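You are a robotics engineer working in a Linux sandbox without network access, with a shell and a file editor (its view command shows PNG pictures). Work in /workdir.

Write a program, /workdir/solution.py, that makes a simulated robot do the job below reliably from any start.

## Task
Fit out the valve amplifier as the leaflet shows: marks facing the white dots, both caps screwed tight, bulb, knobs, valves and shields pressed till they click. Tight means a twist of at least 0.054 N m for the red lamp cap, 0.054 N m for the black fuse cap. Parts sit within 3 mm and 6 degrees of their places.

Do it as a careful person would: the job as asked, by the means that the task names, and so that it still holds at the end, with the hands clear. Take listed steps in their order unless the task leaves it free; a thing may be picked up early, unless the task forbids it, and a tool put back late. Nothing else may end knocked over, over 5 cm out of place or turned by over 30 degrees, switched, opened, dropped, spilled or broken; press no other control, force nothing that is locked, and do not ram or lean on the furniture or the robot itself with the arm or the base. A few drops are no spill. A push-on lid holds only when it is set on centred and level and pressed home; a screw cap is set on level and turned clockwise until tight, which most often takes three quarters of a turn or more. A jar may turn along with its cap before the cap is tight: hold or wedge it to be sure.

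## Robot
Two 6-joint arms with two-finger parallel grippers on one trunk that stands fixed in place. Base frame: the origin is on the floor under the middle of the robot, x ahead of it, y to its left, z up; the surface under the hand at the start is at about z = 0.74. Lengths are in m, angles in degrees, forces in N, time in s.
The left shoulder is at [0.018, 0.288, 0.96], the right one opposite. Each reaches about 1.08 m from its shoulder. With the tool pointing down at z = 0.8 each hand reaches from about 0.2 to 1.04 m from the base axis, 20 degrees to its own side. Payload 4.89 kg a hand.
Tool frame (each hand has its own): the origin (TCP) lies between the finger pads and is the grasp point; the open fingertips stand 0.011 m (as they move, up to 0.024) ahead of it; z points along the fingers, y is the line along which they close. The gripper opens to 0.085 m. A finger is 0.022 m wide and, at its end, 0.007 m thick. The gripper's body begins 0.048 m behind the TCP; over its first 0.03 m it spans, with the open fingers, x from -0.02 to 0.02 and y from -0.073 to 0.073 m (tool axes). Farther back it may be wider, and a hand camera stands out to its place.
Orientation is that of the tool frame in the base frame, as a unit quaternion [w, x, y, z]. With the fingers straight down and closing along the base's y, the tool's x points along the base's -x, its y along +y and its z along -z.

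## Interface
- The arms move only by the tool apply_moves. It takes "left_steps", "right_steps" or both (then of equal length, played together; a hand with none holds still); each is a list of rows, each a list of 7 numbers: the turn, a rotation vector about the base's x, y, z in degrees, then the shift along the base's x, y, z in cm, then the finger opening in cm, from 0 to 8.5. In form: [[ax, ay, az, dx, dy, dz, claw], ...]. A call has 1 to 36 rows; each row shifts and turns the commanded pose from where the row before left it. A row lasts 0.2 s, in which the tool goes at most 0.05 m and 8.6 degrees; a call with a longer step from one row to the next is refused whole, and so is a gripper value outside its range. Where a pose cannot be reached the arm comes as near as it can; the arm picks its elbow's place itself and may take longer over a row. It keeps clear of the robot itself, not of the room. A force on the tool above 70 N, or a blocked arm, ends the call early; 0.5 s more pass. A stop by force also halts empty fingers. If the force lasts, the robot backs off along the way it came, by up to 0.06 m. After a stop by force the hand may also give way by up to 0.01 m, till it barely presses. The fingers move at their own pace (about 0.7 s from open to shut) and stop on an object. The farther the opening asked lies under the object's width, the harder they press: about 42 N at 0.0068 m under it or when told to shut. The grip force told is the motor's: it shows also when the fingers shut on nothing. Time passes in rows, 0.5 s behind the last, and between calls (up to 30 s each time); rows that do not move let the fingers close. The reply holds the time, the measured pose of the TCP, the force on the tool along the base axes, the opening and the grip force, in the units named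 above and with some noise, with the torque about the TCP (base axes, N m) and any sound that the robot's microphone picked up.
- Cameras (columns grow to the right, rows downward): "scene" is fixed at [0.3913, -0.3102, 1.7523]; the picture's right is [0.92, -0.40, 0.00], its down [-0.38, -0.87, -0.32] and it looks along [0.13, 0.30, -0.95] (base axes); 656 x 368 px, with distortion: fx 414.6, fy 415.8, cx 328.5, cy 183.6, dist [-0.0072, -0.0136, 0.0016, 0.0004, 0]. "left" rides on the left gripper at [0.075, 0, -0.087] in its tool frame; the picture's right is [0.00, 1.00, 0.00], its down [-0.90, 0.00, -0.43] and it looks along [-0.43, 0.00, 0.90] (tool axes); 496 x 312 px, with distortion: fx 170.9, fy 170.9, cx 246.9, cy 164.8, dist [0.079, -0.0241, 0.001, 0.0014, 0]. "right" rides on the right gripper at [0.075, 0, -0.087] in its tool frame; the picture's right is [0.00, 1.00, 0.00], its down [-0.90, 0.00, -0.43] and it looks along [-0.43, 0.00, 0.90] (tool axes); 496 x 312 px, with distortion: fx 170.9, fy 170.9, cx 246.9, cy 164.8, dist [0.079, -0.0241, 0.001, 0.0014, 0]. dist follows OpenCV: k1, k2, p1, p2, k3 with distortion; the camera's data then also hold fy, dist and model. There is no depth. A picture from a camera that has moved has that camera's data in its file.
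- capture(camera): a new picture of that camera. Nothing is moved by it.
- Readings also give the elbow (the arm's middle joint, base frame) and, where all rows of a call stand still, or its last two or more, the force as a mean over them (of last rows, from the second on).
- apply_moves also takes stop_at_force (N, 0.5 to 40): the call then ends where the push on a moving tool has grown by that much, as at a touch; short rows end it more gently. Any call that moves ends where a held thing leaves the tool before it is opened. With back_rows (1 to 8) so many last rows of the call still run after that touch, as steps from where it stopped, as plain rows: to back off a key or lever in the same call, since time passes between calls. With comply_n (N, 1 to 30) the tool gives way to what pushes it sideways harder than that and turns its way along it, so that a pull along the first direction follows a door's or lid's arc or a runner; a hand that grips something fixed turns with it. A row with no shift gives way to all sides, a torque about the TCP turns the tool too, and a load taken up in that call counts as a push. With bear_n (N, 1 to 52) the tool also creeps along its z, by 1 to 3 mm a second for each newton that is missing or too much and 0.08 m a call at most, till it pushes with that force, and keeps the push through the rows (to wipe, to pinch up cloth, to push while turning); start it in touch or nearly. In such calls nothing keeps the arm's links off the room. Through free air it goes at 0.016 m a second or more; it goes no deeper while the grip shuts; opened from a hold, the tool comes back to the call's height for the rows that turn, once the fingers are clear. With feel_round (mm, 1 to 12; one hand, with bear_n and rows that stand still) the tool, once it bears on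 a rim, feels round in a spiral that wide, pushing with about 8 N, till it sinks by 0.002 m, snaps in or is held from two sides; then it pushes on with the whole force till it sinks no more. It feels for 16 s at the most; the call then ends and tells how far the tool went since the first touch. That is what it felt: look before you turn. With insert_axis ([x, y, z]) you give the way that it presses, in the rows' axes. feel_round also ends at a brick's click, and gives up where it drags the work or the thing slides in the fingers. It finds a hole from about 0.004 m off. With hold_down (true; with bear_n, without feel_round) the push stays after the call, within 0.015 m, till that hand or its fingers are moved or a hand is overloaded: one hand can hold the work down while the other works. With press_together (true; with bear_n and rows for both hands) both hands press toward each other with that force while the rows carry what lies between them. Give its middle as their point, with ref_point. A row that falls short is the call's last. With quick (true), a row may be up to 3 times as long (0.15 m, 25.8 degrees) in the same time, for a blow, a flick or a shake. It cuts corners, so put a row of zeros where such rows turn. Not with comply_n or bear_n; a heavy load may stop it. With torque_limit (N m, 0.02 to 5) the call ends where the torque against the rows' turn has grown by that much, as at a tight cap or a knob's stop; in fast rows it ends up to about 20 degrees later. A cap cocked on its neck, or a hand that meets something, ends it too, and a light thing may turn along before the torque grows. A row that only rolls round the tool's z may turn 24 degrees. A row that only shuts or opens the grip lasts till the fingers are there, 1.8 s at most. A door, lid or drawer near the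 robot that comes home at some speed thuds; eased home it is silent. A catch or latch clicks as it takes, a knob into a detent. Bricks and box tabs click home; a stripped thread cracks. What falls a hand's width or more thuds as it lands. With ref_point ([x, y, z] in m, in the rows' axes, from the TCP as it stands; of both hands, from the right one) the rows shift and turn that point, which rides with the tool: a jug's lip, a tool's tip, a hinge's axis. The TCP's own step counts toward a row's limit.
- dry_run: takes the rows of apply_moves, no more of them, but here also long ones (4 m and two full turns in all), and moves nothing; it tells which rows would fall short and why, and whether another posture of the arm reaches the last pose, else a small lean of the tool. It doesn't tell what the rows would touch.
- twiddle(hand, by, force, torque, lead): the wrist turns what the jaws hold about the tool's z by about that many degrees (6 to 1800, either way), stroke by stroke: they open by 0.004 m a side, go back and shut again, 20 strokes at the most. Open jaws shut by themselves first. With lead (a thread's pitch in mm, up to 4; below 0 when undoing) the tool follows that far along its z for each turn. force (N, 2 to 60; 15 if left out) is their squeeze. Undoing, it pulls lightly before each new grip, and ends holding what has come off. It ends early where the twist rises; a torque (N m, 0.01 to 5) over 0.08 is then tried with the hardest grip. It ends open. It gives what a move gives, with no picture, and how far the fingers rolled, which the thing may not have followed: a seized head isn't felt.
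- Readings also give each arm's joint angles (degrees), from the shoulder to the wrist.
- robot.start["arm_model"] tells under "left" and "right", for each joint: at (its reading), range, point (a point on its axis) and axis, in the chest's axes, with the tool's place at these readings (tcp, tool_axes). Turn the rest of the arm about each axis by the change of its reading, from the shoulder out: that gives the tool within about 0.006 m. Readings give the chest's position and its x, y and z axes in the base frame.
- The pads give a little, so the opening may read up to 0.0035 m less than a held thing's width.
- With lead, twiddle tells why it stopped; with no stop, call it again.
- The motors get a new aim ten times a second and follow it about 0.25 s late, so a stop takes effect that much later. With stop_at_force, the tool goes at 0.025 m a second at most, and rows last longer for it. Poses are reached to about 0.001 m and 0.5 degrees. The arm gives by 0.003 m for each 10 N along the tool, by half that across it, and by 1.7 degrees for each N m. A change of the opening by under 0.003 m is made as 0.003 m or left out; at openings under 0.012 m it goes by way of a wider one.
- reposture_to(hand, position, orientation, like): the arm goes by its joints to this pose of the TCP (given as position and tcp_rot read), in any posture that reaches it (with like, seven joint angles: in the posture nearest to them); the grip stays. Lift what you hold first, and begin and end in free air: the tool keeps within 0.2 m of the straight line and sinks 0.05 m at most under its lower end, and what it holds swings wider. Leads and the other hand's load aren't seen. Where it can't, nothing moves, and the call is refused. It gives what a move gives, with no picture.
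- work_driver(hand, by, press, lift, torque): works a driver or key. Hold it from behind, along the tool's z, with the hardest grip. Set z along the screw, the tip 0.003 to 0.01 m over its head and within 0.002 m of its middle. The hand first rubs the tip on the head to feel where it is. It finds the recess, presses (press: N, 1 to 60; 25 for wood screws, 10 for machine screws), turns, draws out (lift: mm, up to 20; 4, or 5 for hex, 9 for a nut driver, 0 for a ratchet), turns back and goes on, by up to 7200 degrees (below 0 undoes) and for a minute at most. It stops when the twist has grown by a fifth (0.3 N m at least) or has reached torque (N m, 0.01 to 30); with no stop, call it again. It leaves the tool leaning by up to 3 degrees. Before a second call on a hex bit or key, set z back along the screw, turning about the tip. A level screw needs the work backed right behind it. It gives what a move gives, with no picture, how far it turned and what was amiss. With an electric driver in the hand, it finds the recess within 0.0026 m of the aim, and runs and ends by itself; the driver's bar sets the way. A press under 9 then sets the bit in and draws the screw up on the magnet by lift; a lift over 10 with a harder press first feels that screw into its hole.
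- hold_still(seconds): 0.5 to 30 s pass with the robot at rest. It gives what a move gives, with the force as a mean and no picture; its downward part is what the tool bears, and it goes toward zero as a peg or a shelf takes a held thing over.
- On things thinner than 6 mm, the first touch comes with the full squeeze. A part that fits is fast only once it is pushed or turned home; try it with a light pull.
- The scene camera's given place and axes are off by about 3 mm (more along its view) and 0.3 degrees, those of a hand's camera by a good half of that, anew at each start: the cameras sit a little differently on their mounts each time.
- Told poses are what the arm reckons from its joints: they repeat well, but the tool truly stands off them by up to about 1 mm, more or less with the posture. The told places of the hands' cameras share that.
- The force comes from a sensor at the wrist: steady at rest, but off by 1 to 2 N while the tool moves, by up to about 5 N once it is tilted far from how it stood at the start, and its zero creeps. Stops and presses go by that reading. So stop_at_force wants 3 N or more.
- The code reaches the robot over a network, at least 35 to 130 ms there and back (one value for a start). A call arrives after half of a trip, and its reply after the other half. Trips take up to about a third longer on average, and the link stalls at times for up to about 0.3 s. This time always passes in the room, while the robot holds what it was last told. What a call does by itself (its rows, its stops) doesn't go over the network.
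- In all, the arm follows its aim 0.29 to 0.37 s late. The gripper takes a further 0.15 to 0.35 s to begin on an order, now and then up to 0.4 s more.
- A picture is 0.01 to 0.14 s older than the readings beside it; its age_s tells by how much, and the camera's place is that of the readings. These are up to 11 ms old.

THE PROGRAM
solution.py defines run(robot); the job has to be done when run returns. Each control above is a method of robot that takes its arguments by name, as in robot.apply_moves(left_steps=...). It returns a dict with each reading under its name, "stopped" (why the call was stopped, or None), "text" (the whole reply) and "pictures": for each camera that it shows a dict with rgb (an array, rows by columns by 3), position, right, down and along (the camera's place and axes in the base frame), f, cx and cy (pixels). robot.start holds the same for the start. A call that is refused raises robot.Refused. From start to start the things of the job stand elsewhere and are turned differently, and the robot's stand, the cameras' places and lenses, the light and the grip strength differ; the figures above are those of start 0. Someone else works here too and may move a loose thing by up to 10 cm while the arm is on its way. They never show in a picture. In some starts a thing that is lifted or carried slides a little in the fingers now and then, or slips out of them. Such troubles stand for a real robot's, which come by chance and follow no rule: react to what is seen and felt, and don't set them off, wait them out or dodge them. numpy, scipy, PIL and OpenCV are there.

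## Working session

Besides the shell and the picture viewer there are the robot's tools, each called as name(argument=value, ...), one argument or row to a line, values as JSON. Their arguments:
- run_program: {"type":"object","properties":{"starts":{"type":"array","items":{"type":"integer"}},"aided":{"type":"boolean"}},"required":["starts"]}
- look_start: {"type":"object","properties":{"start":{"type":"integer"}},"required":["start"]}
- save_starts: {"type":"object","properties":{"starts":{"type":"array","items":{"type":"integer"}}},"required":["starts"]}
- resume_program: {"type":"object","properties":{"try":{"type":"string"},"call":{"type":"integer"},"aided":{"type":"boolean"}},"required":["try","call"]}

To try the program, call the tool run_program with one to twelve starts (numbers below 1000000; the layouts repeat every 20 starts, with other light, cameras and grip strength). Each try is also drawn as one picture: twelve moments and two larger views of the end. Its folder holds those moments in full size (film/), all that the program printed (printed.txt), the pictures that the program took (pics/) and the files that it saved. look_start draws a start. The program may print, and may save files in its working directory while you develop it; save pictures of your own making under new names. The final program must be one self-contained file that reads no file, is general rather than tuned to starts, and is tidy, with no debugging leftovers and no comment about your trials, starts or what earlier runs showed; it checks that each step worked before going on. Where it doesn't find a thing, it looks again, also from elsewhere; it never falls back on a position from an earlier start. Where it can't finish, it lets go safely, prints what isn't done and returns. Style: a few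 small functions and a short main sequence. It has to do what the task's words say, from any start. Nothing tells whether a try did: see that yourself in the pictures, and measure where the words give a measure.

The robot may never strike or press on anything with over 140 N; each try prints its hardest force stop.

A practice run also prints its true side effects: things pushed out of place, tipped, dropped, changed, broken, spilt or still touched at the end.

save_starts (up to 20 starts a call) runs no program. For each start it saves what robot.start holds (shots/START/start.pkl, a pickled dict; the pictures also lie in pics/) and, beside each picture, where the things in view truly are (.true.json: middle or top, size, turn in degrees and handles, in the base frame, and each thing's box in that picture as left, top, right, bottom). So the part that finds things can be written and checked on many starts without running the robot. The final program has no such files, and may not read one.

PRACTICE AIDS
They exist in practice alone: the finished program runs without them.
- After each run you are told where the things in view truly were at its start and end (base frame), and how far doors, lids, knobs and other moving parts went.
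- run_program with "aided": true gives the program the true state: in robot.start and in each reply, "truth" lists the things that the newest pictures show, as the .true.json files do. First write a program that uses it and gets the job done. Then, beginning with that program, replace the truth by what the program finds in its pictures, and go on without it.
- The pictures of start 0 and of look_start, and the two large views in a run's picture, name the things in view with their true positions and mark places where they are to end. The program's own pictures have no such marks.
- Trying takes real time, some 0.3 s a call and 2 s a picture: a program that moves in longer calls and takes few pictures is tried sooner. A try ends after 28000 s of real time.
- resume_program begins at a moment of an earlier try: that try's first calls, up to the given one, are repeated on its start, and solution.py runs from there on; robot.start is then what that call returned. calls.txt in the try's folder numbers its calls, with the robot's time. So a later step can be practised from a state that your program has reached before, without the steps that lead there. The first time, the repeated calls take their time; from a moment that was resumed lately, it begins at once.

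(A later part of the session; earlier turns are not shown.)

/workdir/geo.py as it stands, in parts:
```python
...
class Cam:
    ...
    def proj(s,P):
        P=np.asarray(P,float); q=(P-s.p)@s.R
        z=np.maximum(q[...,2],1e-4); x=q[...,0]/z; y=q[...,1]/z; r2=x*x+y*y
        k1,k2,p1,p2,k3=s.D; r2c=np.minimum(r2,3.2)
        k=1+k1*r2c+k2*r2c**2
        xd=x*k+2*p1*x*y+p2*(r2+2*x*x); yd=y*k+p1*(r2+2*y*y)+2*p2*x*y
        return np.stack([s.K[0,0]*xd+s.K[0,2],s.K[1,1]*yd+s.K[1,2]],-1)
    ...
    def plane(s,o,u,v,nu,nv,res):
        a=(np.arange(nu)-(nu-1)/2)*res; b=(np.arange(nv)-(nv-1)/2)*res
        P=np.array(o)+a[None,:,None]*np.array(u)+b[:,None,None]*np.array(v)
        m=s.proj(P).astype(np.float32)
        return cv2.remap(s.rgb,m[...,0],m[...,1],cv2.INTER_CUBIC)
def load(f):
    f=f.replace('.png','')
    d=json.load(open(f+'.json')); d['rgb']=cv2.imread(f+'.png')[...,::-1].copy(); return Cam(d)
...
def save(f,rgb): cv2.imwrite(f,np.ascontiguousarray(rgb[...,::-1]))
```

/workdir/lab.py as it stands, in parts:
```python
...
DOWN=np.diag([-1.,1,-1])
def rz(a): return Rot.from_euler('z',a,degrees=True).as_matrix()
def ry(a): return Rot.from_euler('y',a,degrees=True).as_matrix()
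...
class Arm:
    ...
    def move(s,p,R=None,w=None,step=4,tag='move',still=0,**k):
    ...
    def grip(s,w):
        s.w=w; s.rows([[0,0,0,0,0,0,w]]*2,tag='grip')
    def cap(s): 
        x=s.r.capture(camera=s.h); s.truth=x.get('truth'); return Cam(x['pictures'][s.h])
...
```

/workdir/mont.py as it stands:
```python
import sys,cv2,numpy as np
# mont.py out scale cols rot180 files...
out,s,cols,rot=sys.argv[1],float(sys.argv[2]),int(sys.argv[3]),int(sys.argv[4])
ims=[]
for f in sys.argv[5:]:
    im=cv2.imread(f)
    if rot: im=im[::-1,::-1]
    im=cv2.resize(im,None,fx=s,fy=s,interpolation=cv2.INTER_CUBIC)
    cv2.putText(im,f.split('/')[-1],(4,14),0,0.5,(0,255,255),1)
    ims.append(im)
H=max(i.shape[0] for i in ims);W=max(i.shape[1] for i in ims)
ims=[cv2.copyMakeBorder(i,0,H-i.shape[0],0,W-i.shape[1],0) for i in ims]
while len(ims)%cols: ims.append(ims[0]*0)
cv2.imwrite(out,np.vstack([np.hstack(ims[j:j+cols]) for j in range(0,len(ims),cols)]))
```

View /workdir/v/a.png

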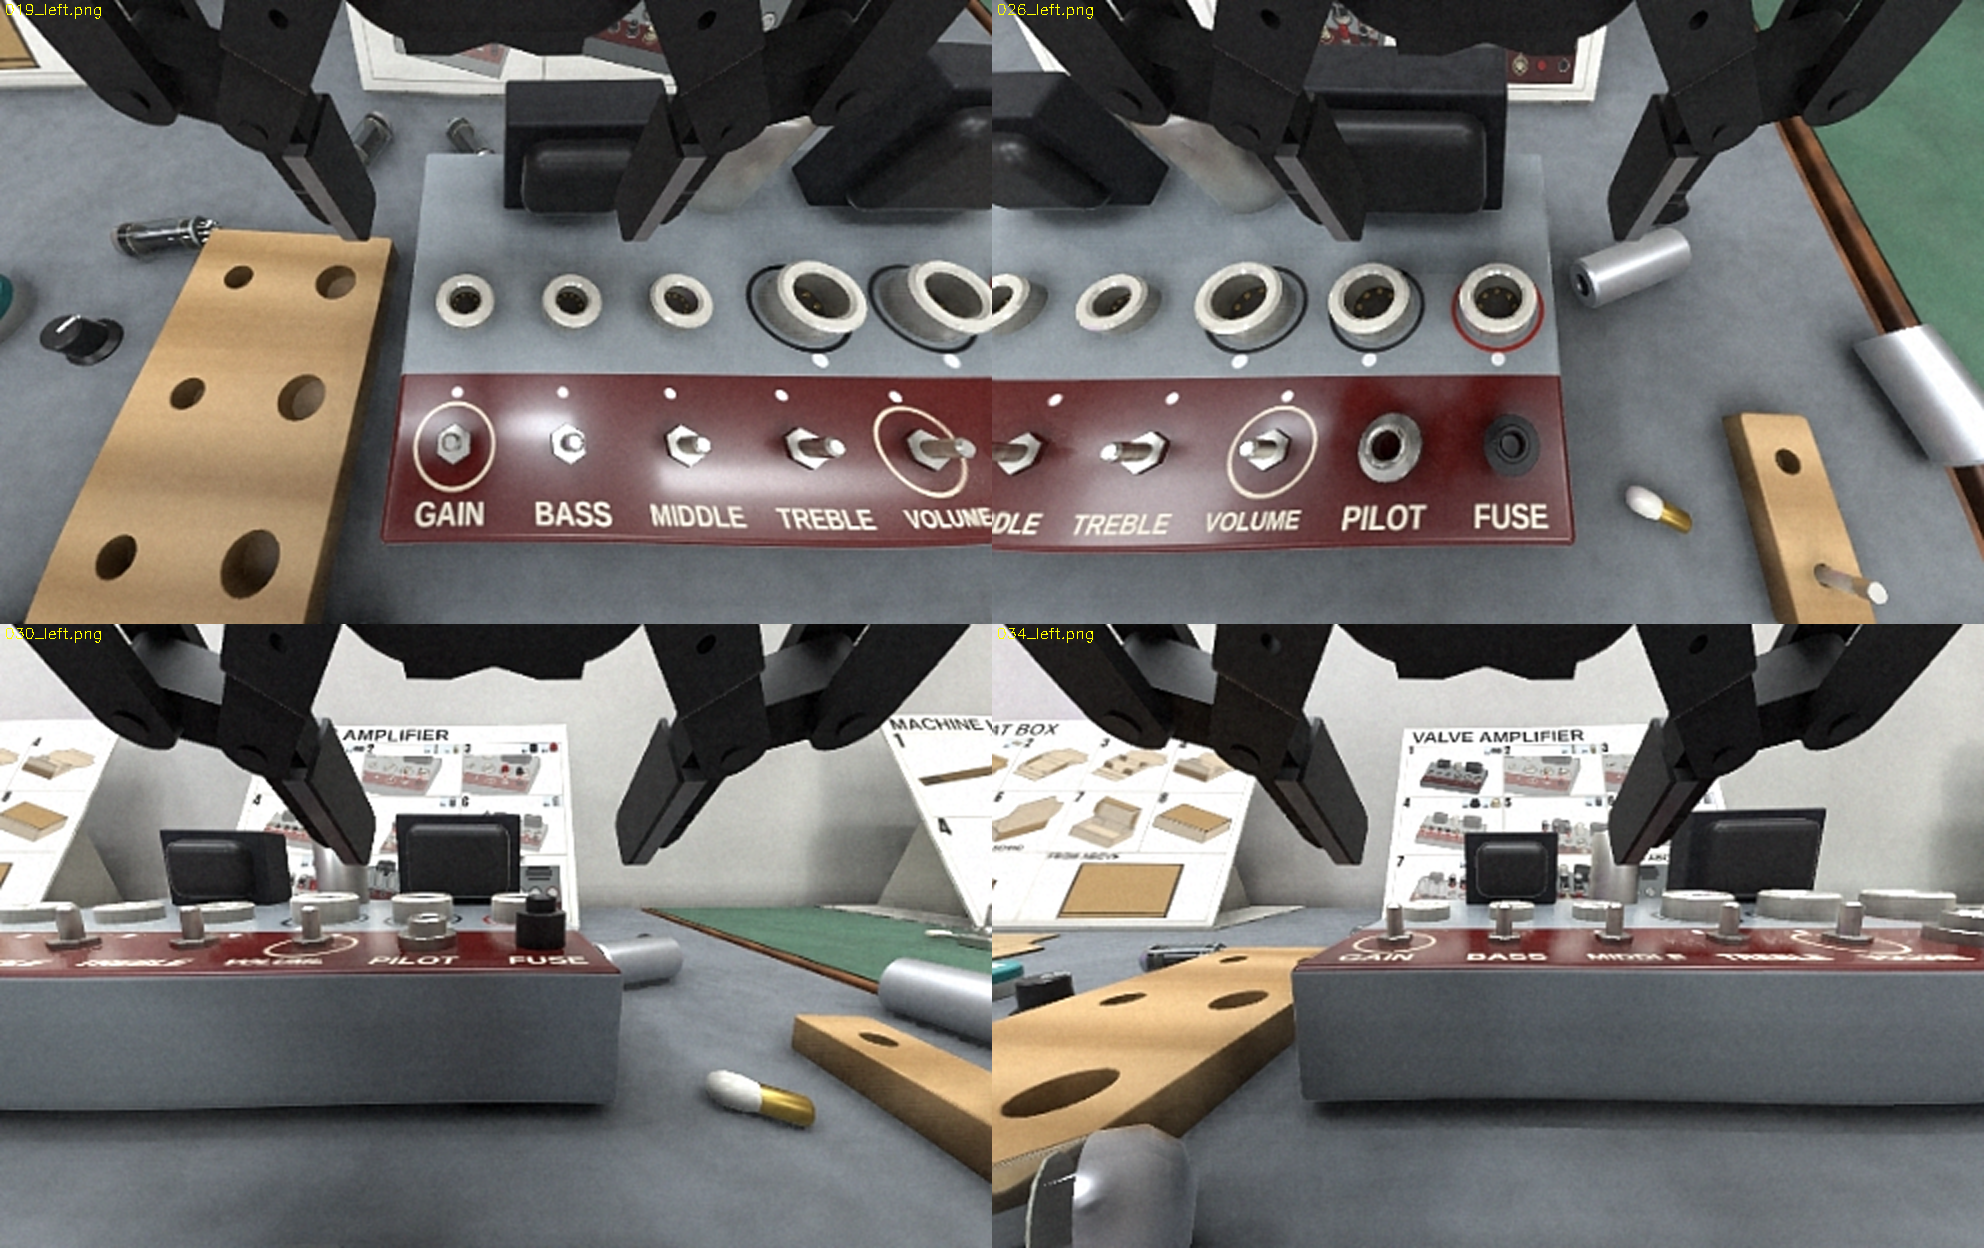

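```bash
cd /workdir
cat > ba0.py <<'E'
from geo import *
import glob
from scipy.optimize import least_squares
from scipy.spatial.transform import Rotation as Rot
np.set_printoptions(precision=4,suppress=True,linewidth=160)
fs=[f'runs/004_start0/pics/{k}_left' for k in '019 022 024 026 038 041 043 030 032 034'.split()]+[f'runs/003_start0/pics/{k}_left' for k in '015 017 019 002'.split()]
cams=[load(f) for f in fs]
D=np.array([[0.6095,0.1367-0.042*i,0.790] for i in range(5)]+[[0.624,y,0.790] for y in (-0.009,-0.061,-0.113)])
obs=[]
for ci,c in enumerate(cams):
    if 7<=ci<10: continue
    for j,d in enumerate(D):
        n=61;res=0.0002
        im=c.plane(d,[1,0,0],[0,1,0],n,n,res).astype(float)[...,1]
        if im.max()<170 or np.percentile(im,10)<15: continue
        m=(im>(im.max()+np.median(im))/2).astype(np.uint8)
        k,l,st,ce=cv2.connectedComponentsWithStats(m)
        if k<2: continue
        i=1+np.argmin(np.linalg.norm(ce[1:]-30,axis=1))
        a=st[i,4]*0.04
        if not 7<a<30 or np.linalg.norm(ce[i]-30)>15: continue
        obs.append((ci,j,c.proj(d+[*((ce[i]-30)*res),0]),a))
print(len(obs),[round(np.median([o[3] for o in obs if o[1]==j]),1) for j in range(8)])
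import copy
def fix(c,h):
    c=copy.copy(c); c.p=c.p+c.R@h[:3]; c.R=c.R@Rot.from_rotvec(h[3:6]).as_matrix(); return c
def res(x):
    cs=[fix(c,x[:6]) for c in cams]; P=np.c_[x[6:].reshape(8,2),np.full(8,0.7903)]
    return np.concatenate([cs[ci].proj(P[j])-uv for ci,j,uv,a in obs]+[x[3:6]*50])
r=least_squares(res,np.r_[np.zeros(6),D[:,:2].ravel()],loss='soft_l1',f_scale=0.3)
print(r.x[:3]*1e3,np.degrees(r.x[3:6]),r.x[6:].reshape(8,2),np.std(r.fun))
for ci in range(len(cams)):
    e=[r.fun[2*k:2*k+2] for k,o in enumerate(obs) if o[0]==ci]
    if e: print(ci,len(e),np.mean(e,0),np.std(e,0))
cams=[fix(c,r.x[:6]) for c in cams]
import pickle; pickle.dump(cams,open('cams0.pkl','wb')); np.save('he0_left.npy',r.x[:6])
E
python3 ba0.py
```

```text
83 [np.float64(14.3), np.float64(13.6), np.float64(13.6), np.float64(13.9), np.float64(13.4), np.float64(24.6), np.float64(24.3), np.float64(23.6)]
[ 0.007  -0.4417  1.3687] [-0.03   -0.0971  0.0525] [[ 0.6096  0.1363]
 [ 0.6096  0.0942]
 [ 0.6097  0.0522]
 [ 0.6097  0.0102]
 [ 0.6097 -0.0319]
 [ 0.6236 -0.0098]
 [ 0.6236 -0.0609]
 [ 0.6237 -0.1139]] 0.1319923172967646
0 7 [ 0.0053 -0.084 ] [0.1178 0.0378]
1 8 [-0.0295 -0.0757] [0.0262 0.0616]
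2 8 [ 0.0859 -0.0174] [0.0209 0.053 ]
3 6 [-0.2143 -0.0127] [0.0537 0.0276]
4 7 [0.1135 0.0785] [0.122  0.0655]
5 8 [ 0.0556 -0.0211] [0.0817 0.1011]
6 8 [ 0.0609 -0.1379] [0.0533 0.0484]
10 8 [-0.0878  0.3459] [0.0806 0.0622]
11 7 [0.0523 0.1354] [0.1215 0.0677]
12 8 [-0.0563  0.0325] [0.0365 0.0682]
13 8 [ 0.0858 -0.1187] [0.0244 0.052 ]
```

```bash
cd /workdir; cat > t1.py <<'E'
from geo import *
import pickle
cams=pickle.load(open('cams0.pkl','rb'))
def ortho(cs,z,cx,cy,nx,ny,res):
    ims=np.array([c.plane([cx,cy,z],[0,-1,0],[-1,0,0],ny,nx,res) for c in cs]).astype(float)
    return ims
# focus search for heights
for name,x,y,rad,ids in (('s1',0.6477,0.136,0.012,(0,1,6,10,11,4,5)),('s2',0.6477,0.09,0.012,(0,1,6,10,4,5)),('s3',0.6477,0.044,0.012,(0,1,2,6,11,4,5)),('b1',0.6477,-0.0098,0.015,(1,2,3,6,11,4,5)),('b3',0.6477,-0.1139,0.015,(2,3,6,11,12)),
   ('sh',0.5917,0.0522,0.004,(0,1,2,6,10,11,4,5)),('pil',0.5917,-0.0738,0.006,(1,2,3,6,11,12,4,5)),('fus',0.5917,-0.1158,0.006,(2,3,6,11,12,4,5))):
    zs=np.arange(0.79,0.815,0.0005); sc=[]
    for z in zs:
        ims=ortho([cams[i] for i in ids],z,x,y,61,61,rad/30).mean(-1)
        ims=(ims-ims.mean((1,2),keepdims=True))/ims.std((1,2),keepdims=True)
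        sc.append(ims.mean(0).var())
    z=zs[np.argmax(sc)]; print(name,round(z,4),round(max(sc),2))
    im=np.median(ortho([cams[i] for i in ids],z,x,y,401,401,0.0001),0).astype(np.uint8).copy()
    for k in range(0,401,50):
        im[k,::6]=(0,255,0); im[::6,k]=(0,255,0)
    cv2.putText(im,f'{name} {z:.4f}',(5,15),0,0.5,(255,255,0))
    globals().setdefault('L',[]).append(im)
top=np.vstack([np.hstack(L[:4]),np.hstack(L[4:])])
im=np.median(ortho([cams[i] for i in (4,5,6,11,13)],0.7903,0.66,0.0102,900,1604,0.00025),0).astype(np.uint8).copy()
for k in range(-20,21): 
    im[::8,int(801.5+k*40)]=(0,255,0)
for k in range(-11,12): im[int(449.5+k*40),::8]=(0,255,0)
save('v/a.png',np.vstack([top,im]))
E
python3 t1.py
```

```text
s1 0.7975 0.79
s2 0.797 0.91
s3 0.7975 0.93
b1 0.8025 0.92
b3 0.8025 0.96
sh 0.7925 0.47
pil 0.801 0.89
fus 0.8085 0.59
```

View /workdir/v/a.png

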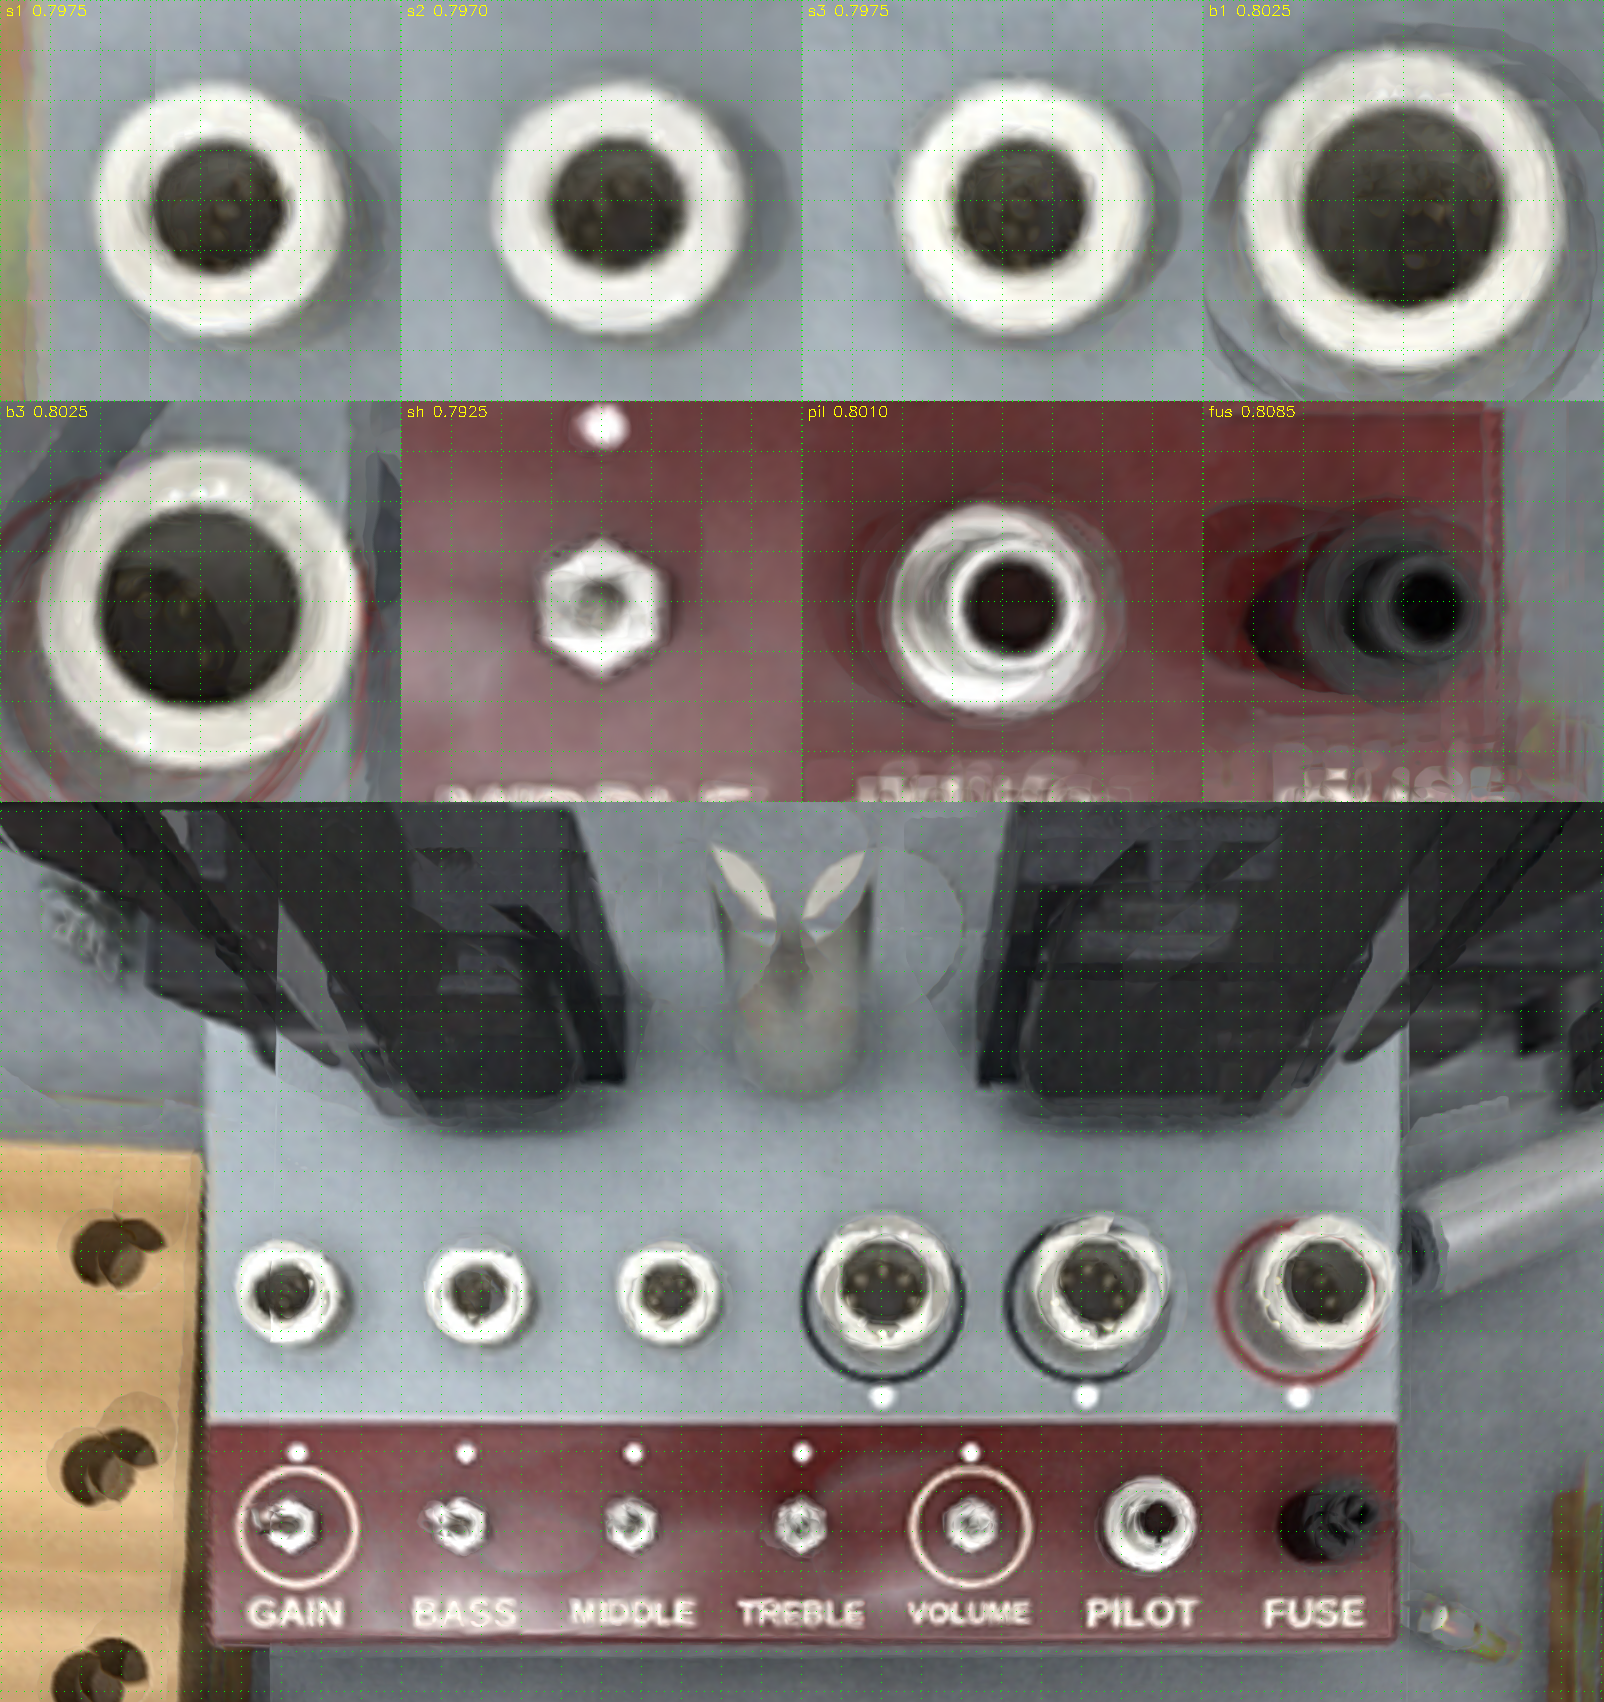

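```bash
cd /workdir
cat > solution.py <<'E'
import sys; sys.path.insert(0,'/workdir')
from lab import *
def run(robot):
    L=Arm(robot,'left'); Rr=Arm(robot,'right')
    Rr.move([0.45,-0.4,1.05],DOWN)
    HR=rz(90)@ry(-90)@rz(180)@DOWN
    print(HR)
    Rr.move([0.45,-0.35,1.0],rz(-90)@DOWN)
    Rr.move([0.45,-0.3,0.9],HR)
    print(Rr.last['right_joint angles'])
    L.move([0.45,0.05,0.95],DOWN,w=2.5)
    Rr.cap()
    L.move([0.45,0.05,0.95],rz(90)@DOWN)
    Rr.cap()
    L.grip(8.5); Rr.cap()
    L.grip(0); Rr.cap()
    for name,c,a,r,off in (('rect',(0.494,0.195),-51,0.0165,0.025),('power',(0.44,0.018),16,0.016,0.02),('small',(0.789,0.214),-21,0.0105,0.015),('bulb',(0.567,-0.186),76,0.0055,0.012),('lamp',(0.503,-0.08),-90,0.0095,0.008),('shield',(0.475,-0.303),-15,0.0145,0.01)):
        if name=='bulb': Rr.move([0.35,-0.55,1.0])
        if name=='shield': Rr.move([0.35,-0.6,1.0])
        ax=np.array([np.cos(np.radians(a)),np.sin(np.radians(a)),0])
        p=np.array([*c,0.7655])+ax*off
        R=rz(a)@DOWN
        L.move(p+[0,0,0.17],R,w=r*200+1.6)
        L.move(p+[0,0,0.03],R); L.cap()
        L.move(p,R,step=1)
        L.grip(r*200-0.5)
        L.move(p+[0,0,0.17],R); L.cap()
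        L.move([0.45,0.05,0.98],DOWN)
        Rr.move([0.42,-0.03,0.88],HR); Rr.cap()
        L.move([0.45,0.05,0.98],rz(60)@DOWN); Rr.cap()
        Rr.move([0.45,-0.3,0.9],HR)
        if name in('bulb','lamp','shield'): Rr.move([0.35,-0.6,1.0])
        L.move(p+[0,0,0.17],R)
        L.move(p+[0,0,0.001],R,step=2)
        L.grip(r*200+1.6)
        L.move(p+[0,0,0.17],R)
E
```

```text
(no output)
```

run_program(
  starts=[0],
  aided=true,
)

```text
start 0: the program ran to its end; ended at 203 s after 118 calls; force stops 0; side effects: none; picture: runs/005_start0/film.png
truly, at the start (base frame, m): mains fuse middle [0.547, -0.242, 0.761], turned -92.0 degrees; small valve middle [0.788, 0.139, 0.75], turned -149.0 degrees; valve shield middle [0.475, -0.303, 0.755], turned 75.0 degrees; small valve middle [0.708, 0.316, 0.75], turned 100.0 degrees; valve shield middle [0.686, -0.191, 0.755], turned 36.0 degrees; small valve middle [0.789, 0.214, 0.75], turned -21.0 degrees; valve shield middle [0.617, -0.321, 0.755], turned 116.0 degrees; power valve middle [0.507, 0.294, 0.755], turned -26.0 degrees; power valve middle [0.44, 0.018, 0.756], turned 106.0 degrees; rectifier valve middle [0.494, 0.195, 0.756], turned -141.0 degrees; cream amplifier knob middle [0.447, -0.078, 0.749], turned -25.0 degrees; black amplifier knob middle [0.646, 0.338, 0.749], turned -120.0 degrees; black amplifier knob middle [0.437, -0.235, 0.749], turned 157.0 degrees; black amplifier knob middle [0.44, 0.243, 0.749], turned 11.0 degrees; cream amplifier knob middle [0.502, -0.129, 0.749], turned -63.0 degrees; pilot bulb middle [0.567, -0.186, 0.745], turned 166.0 degrees
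truly, at the end (base frame, m): mains fuse middle [0.547, -0.242, 0.761], turned -92.0 degrees; small valve middle [0.788, 0.139, 0.75], turned -149.0 degrees; valve shield middle [0.475, -0.302, 0.754], turned -105.0 degrees; small valve middle [0.708, 0.316, 0.75], turned 100.0 degrees; valve shield middle [0.686, -0.191, 0.755], turned 36.0 degrees; small valve middle [0.786, 0.21, 0.751], turned -111.0 degrees; valve shield middle [0.617, -0.321, 0.755], turned 116.0 degrees; power valve middle [0.483, 0.298, 0.756], turned 170.0 degrees; power valve middle [0.44, 0.017, 0.756], turned 102.0 degrees; rectifier valve middle [0.505, 0.18, 0.756], turned -141.0 degrees; cream amplifier knob middle [0.447, -0.078, 0.749], turned -25.0 degrees; black amplifier knob middle [0.646, 0.338, 0.749], turned -120.0 degrees; black amplifier knob middle [0.437, -0.235, 0.749], turned 157.0 degrees; cream amplifier knob middle [0.502, -0.129, 0.749], turned -63.0 degrees; pilot bulb middle [0.566, -0.187, 0.745], turned 173.0 degrees; red lamp cap middle [0.503, -0.08, 0.75], turned 0.0 degrees
 0.085 0.0 None 
move t 157.5 [0.4491, 0.0491, 0.9799] [-0.9 -0.9 -0.1] F [0.6, -0.3, -0.2] T [0.01, 0.08, 0.01] w 0.0195 24.7 None 
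move t 159.7 [0.4504, -0.3005, 0.9003] [ 0.4 -0.5  0.3] F [1.0, 0.8, 1.2] T [-0.27, -0.15, 0.09] w 0.085 0.0 None 
move t 162.1 [0.3497, -0.5993, 1.0004] [-0.3  0.7  0.4] F [0.9, 0.6, 0.7] T [-0.2, -0.14, 0.08] w 0.085 0.0 None 
move t 166.5 [0.5023, -0.0873, 0.9361] [-0.7  0.7  0.6] F [0.6, 0.2, 0.0] T [-0.02, 0.09, 0.01] w 0.0195 23.9 None 
move t 169.0 [0.5034, -0.0877, 0.767] [0.4 0.3 0.5] F [0.3, 0.0, 0.5] T [-0.05, 0.03, 0.03] w 0.0195 23.8 None 
grip t 170.4 [0.5034, -0.0877, 0.7671]  F [0.3, -0.1, 0.4] T [-0.03, 0.03, 0.01] w 0.0355 0.2 None 
move t 172.1 [0.5032, -0.0885, 0.9361] [ 0.2 -0.5  0.6] F [0.8, 0.0, 0.0] T [-0.03, 0.09, 0.02] w 0.0355 0.1 None 
move t 172.9 [0.3501, -0.5999, 1.0] [0.1 0.1 0. ] F [0.8, 0.7, 0.7] T [-0.19, -0.16, 0.07] w 0.085 0.1 None 
move t 175.6 [0.4832, -0.3058, 0.9346] [-1.5 -0.2 -0.9] F [0.1, -0.2, 0.0] T [0.01, -0.01, 0.0] w 0.0456 0.2 None 
move t 177.3 [0.4852, -0.3056, 0.795] [ 0.5 -0.  -0.5] F [-0.2, -0.5, 0.4] T [0.04, -0.02, 0.03] w 0.0456 0.1 None 
move t 178.7 [0.485, -0.3056, 0.7656] [ 0.3 -0.   0.1] F [-0.5, -0.3, 0.8] T [0.01, -0.09, 0.03] w 0.0456 0.0 None 
grip t 180.2 [0.4851, -0.3056, 0.7661]  F [-0.2, -0.2, 0.8] T [0.02, -0.05, 0.03] w 0.0281 18.9 None 
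move t 181.8 [0.4843, -0.3055, 0.9356] [-0.4  0.1  0.1] F [-0.1, -0.4, -0.1] T [0.01, -0.02, 0.0] w 0.0281 18.8 None 
move t 184.3 [0.4497, 0.0505, 0.9796] [-0.3  0.5 -0.4] F [0.1, -0.9, 0.2] T [0.11, -0.01, 0.02] w 0.0281 18.3 None 
move t 188.2 [0.4199, -0.0302, 0.8798] [-0.1 -0.2 -0.2] F [1.1, -0.6, 0.3] T [-0.14, -0.16, 0.1] w 0.085 0.1 None 
move t 190.5 [0.45, 0.0498, 0.9791] [ 0.  -0.2 -0.9] F [0.0, -0.5, 0.1] T [0.06, -0.01, 0.01] w 0.0281 18.1 None 
move t 192.6 [0.4499, -0.2995, 0.9004] [-0.1  0.5  0.4] F [0.8, 0.8, 1.1] T [-0.25, -0.16, 0.06] w 0.085 0.2 None 
move t 195.1 [0.3503, -0.6008, 1.0001] [ 0.3 -0.8  0.1] F [1.5, 0.2, 0.5] T [-0.15, -0.16, 0.16] w 0.085 0.1 None 
move t 197.7 [0.4844, -0.306, 0.9355] [-0.3 -0.4  0. ] F [-0.3, -0.2, -0.6] T [0.0, -0.05, 0.02] w 0.0281 18.7 None 
move t 200.2 [0.485, -0.3057, 0.7666] [ 0.3 -0.1  0.1] F [0.1, -0.4, 0.3] T [0.04, 0.01, 0.03] w 0.0281 18.0 None 
grip t 201.6 [0.485, -0.3057, 0.7664]  F [0.1, -0.1, 0.3] T [-0.01, 0.01, 0.04] w 0.0452 0.0 None 
move t 203.2 [0.4849, -0.3053, 0.9359] [0.2 0.3 0.4] F [0.2, -0.4, -0.3] T [0.04, 0.04, 0.01] w 0.0452 0.1 None
```

```bash
cd /workdir; grep -n -E "grip|stopped|heard|sound|short|reach" runs/005_start0/printed.txt | cut -c1-220 | head -30;  P=runs/005_start0/pics; F=($(ls $P/*right.png)); G=($(ls $P/*left.png)); python3 mont.py v/a.png 1.3 3 0 ${F[@]:1:4} ${F[@]:5:8};python3 mont.py v/b.png 1.3 3 0 ${G[@]:1:12}
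```

```text
10:grip t 14.8 [0.45, 0.0499, 0.9502]  F [0.0, 0.1, -0.3] T [-0.03, -0.01, 0.0] w 0.0846 0.1 None 
11:grip t 17.1 [0.45, 0.0499, 0.9502]  F [0.0, 0.3, -0.5] T [-0.06, -0.01, 0.0] w 0.0 34.3 None 
15:grip t 30.9 [0.5102, 0.1743, 0.7818]  F [-9.6, 0.1, 44.0] T [0.69, -0.17, 0.28] w 0.0324 19.6 None 
23:grip t 49.4 [0.5116, 0.1733, 0.7818]  F [0.2, -0.4, 0.1] T [0.02, 0.01, 0.02] w 0.0488 0.1 None 
28:grip t 57.9 [0.4591, 0.0231, 0.7651]  F [0.2, 0.3, -0.2] T [-0.06, 0.01, 0.02] w 0.0281 4.6 None 
36:grip t 73.3 [0.4589, 0.0232, 0.7674]  F [0.4, 0.0, 0.6] T [-0.04, 0.07, 0.02] w 0.0476 0.1 None 
41:grip t 82.8 [0.803, 0.2086, 0.7652]  F [-0.3, -0.5, 0.1] T [0.04, -0.03, 0.0] w 0.0207 19.2 None 
49:grip t 100.6 [0.8027, 0.2091, 0.7672]  F [0.6, -0.2, 0.5] T [0.01, 0.08, 0.01] w 0.0374 0.0 None 
55:grip t 112.5 [0.5704, -0.174, 0.7657]  F [0.7, -0.3, 0.6] T [0.01, 0.07, 0.02] w 0.0109 23.9 None 
64:grip t 135.3 [0.5699, -0.1749, 0.7654]  F [0.3, 0.5, 0.5] T [-0.1, 0.03, 0.02] w 0.0273 0.2 None 
69:grip t 146.8 [0.5031, -0.0879, 0.7652]  F [0.1, -0.5, 0.3] T [0.04, 0.02, 0.02] w 0.0195 23.9 None 
78:grip t 170.4 [0.5034, -0.0877, 0.7671]  F [0.3, -0.1, 0.4] T [-0.03, 0.03, 0.01] w 0.0355 0.2 None 
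84:grip t 180.2 [0.4851, -0.3056, 0.7661]  F [-0.2, -0.2, 0.8] T [0.02, -0.05, 0.03] w 0.0281 18.9 None 
93:grip t 201.6 [0.485, -0.3057, 0.7664]  F [0.1, -0.1, 0.3] T [-0.01, 0.01, 0.04] w 0.0452 0.0 None 
```

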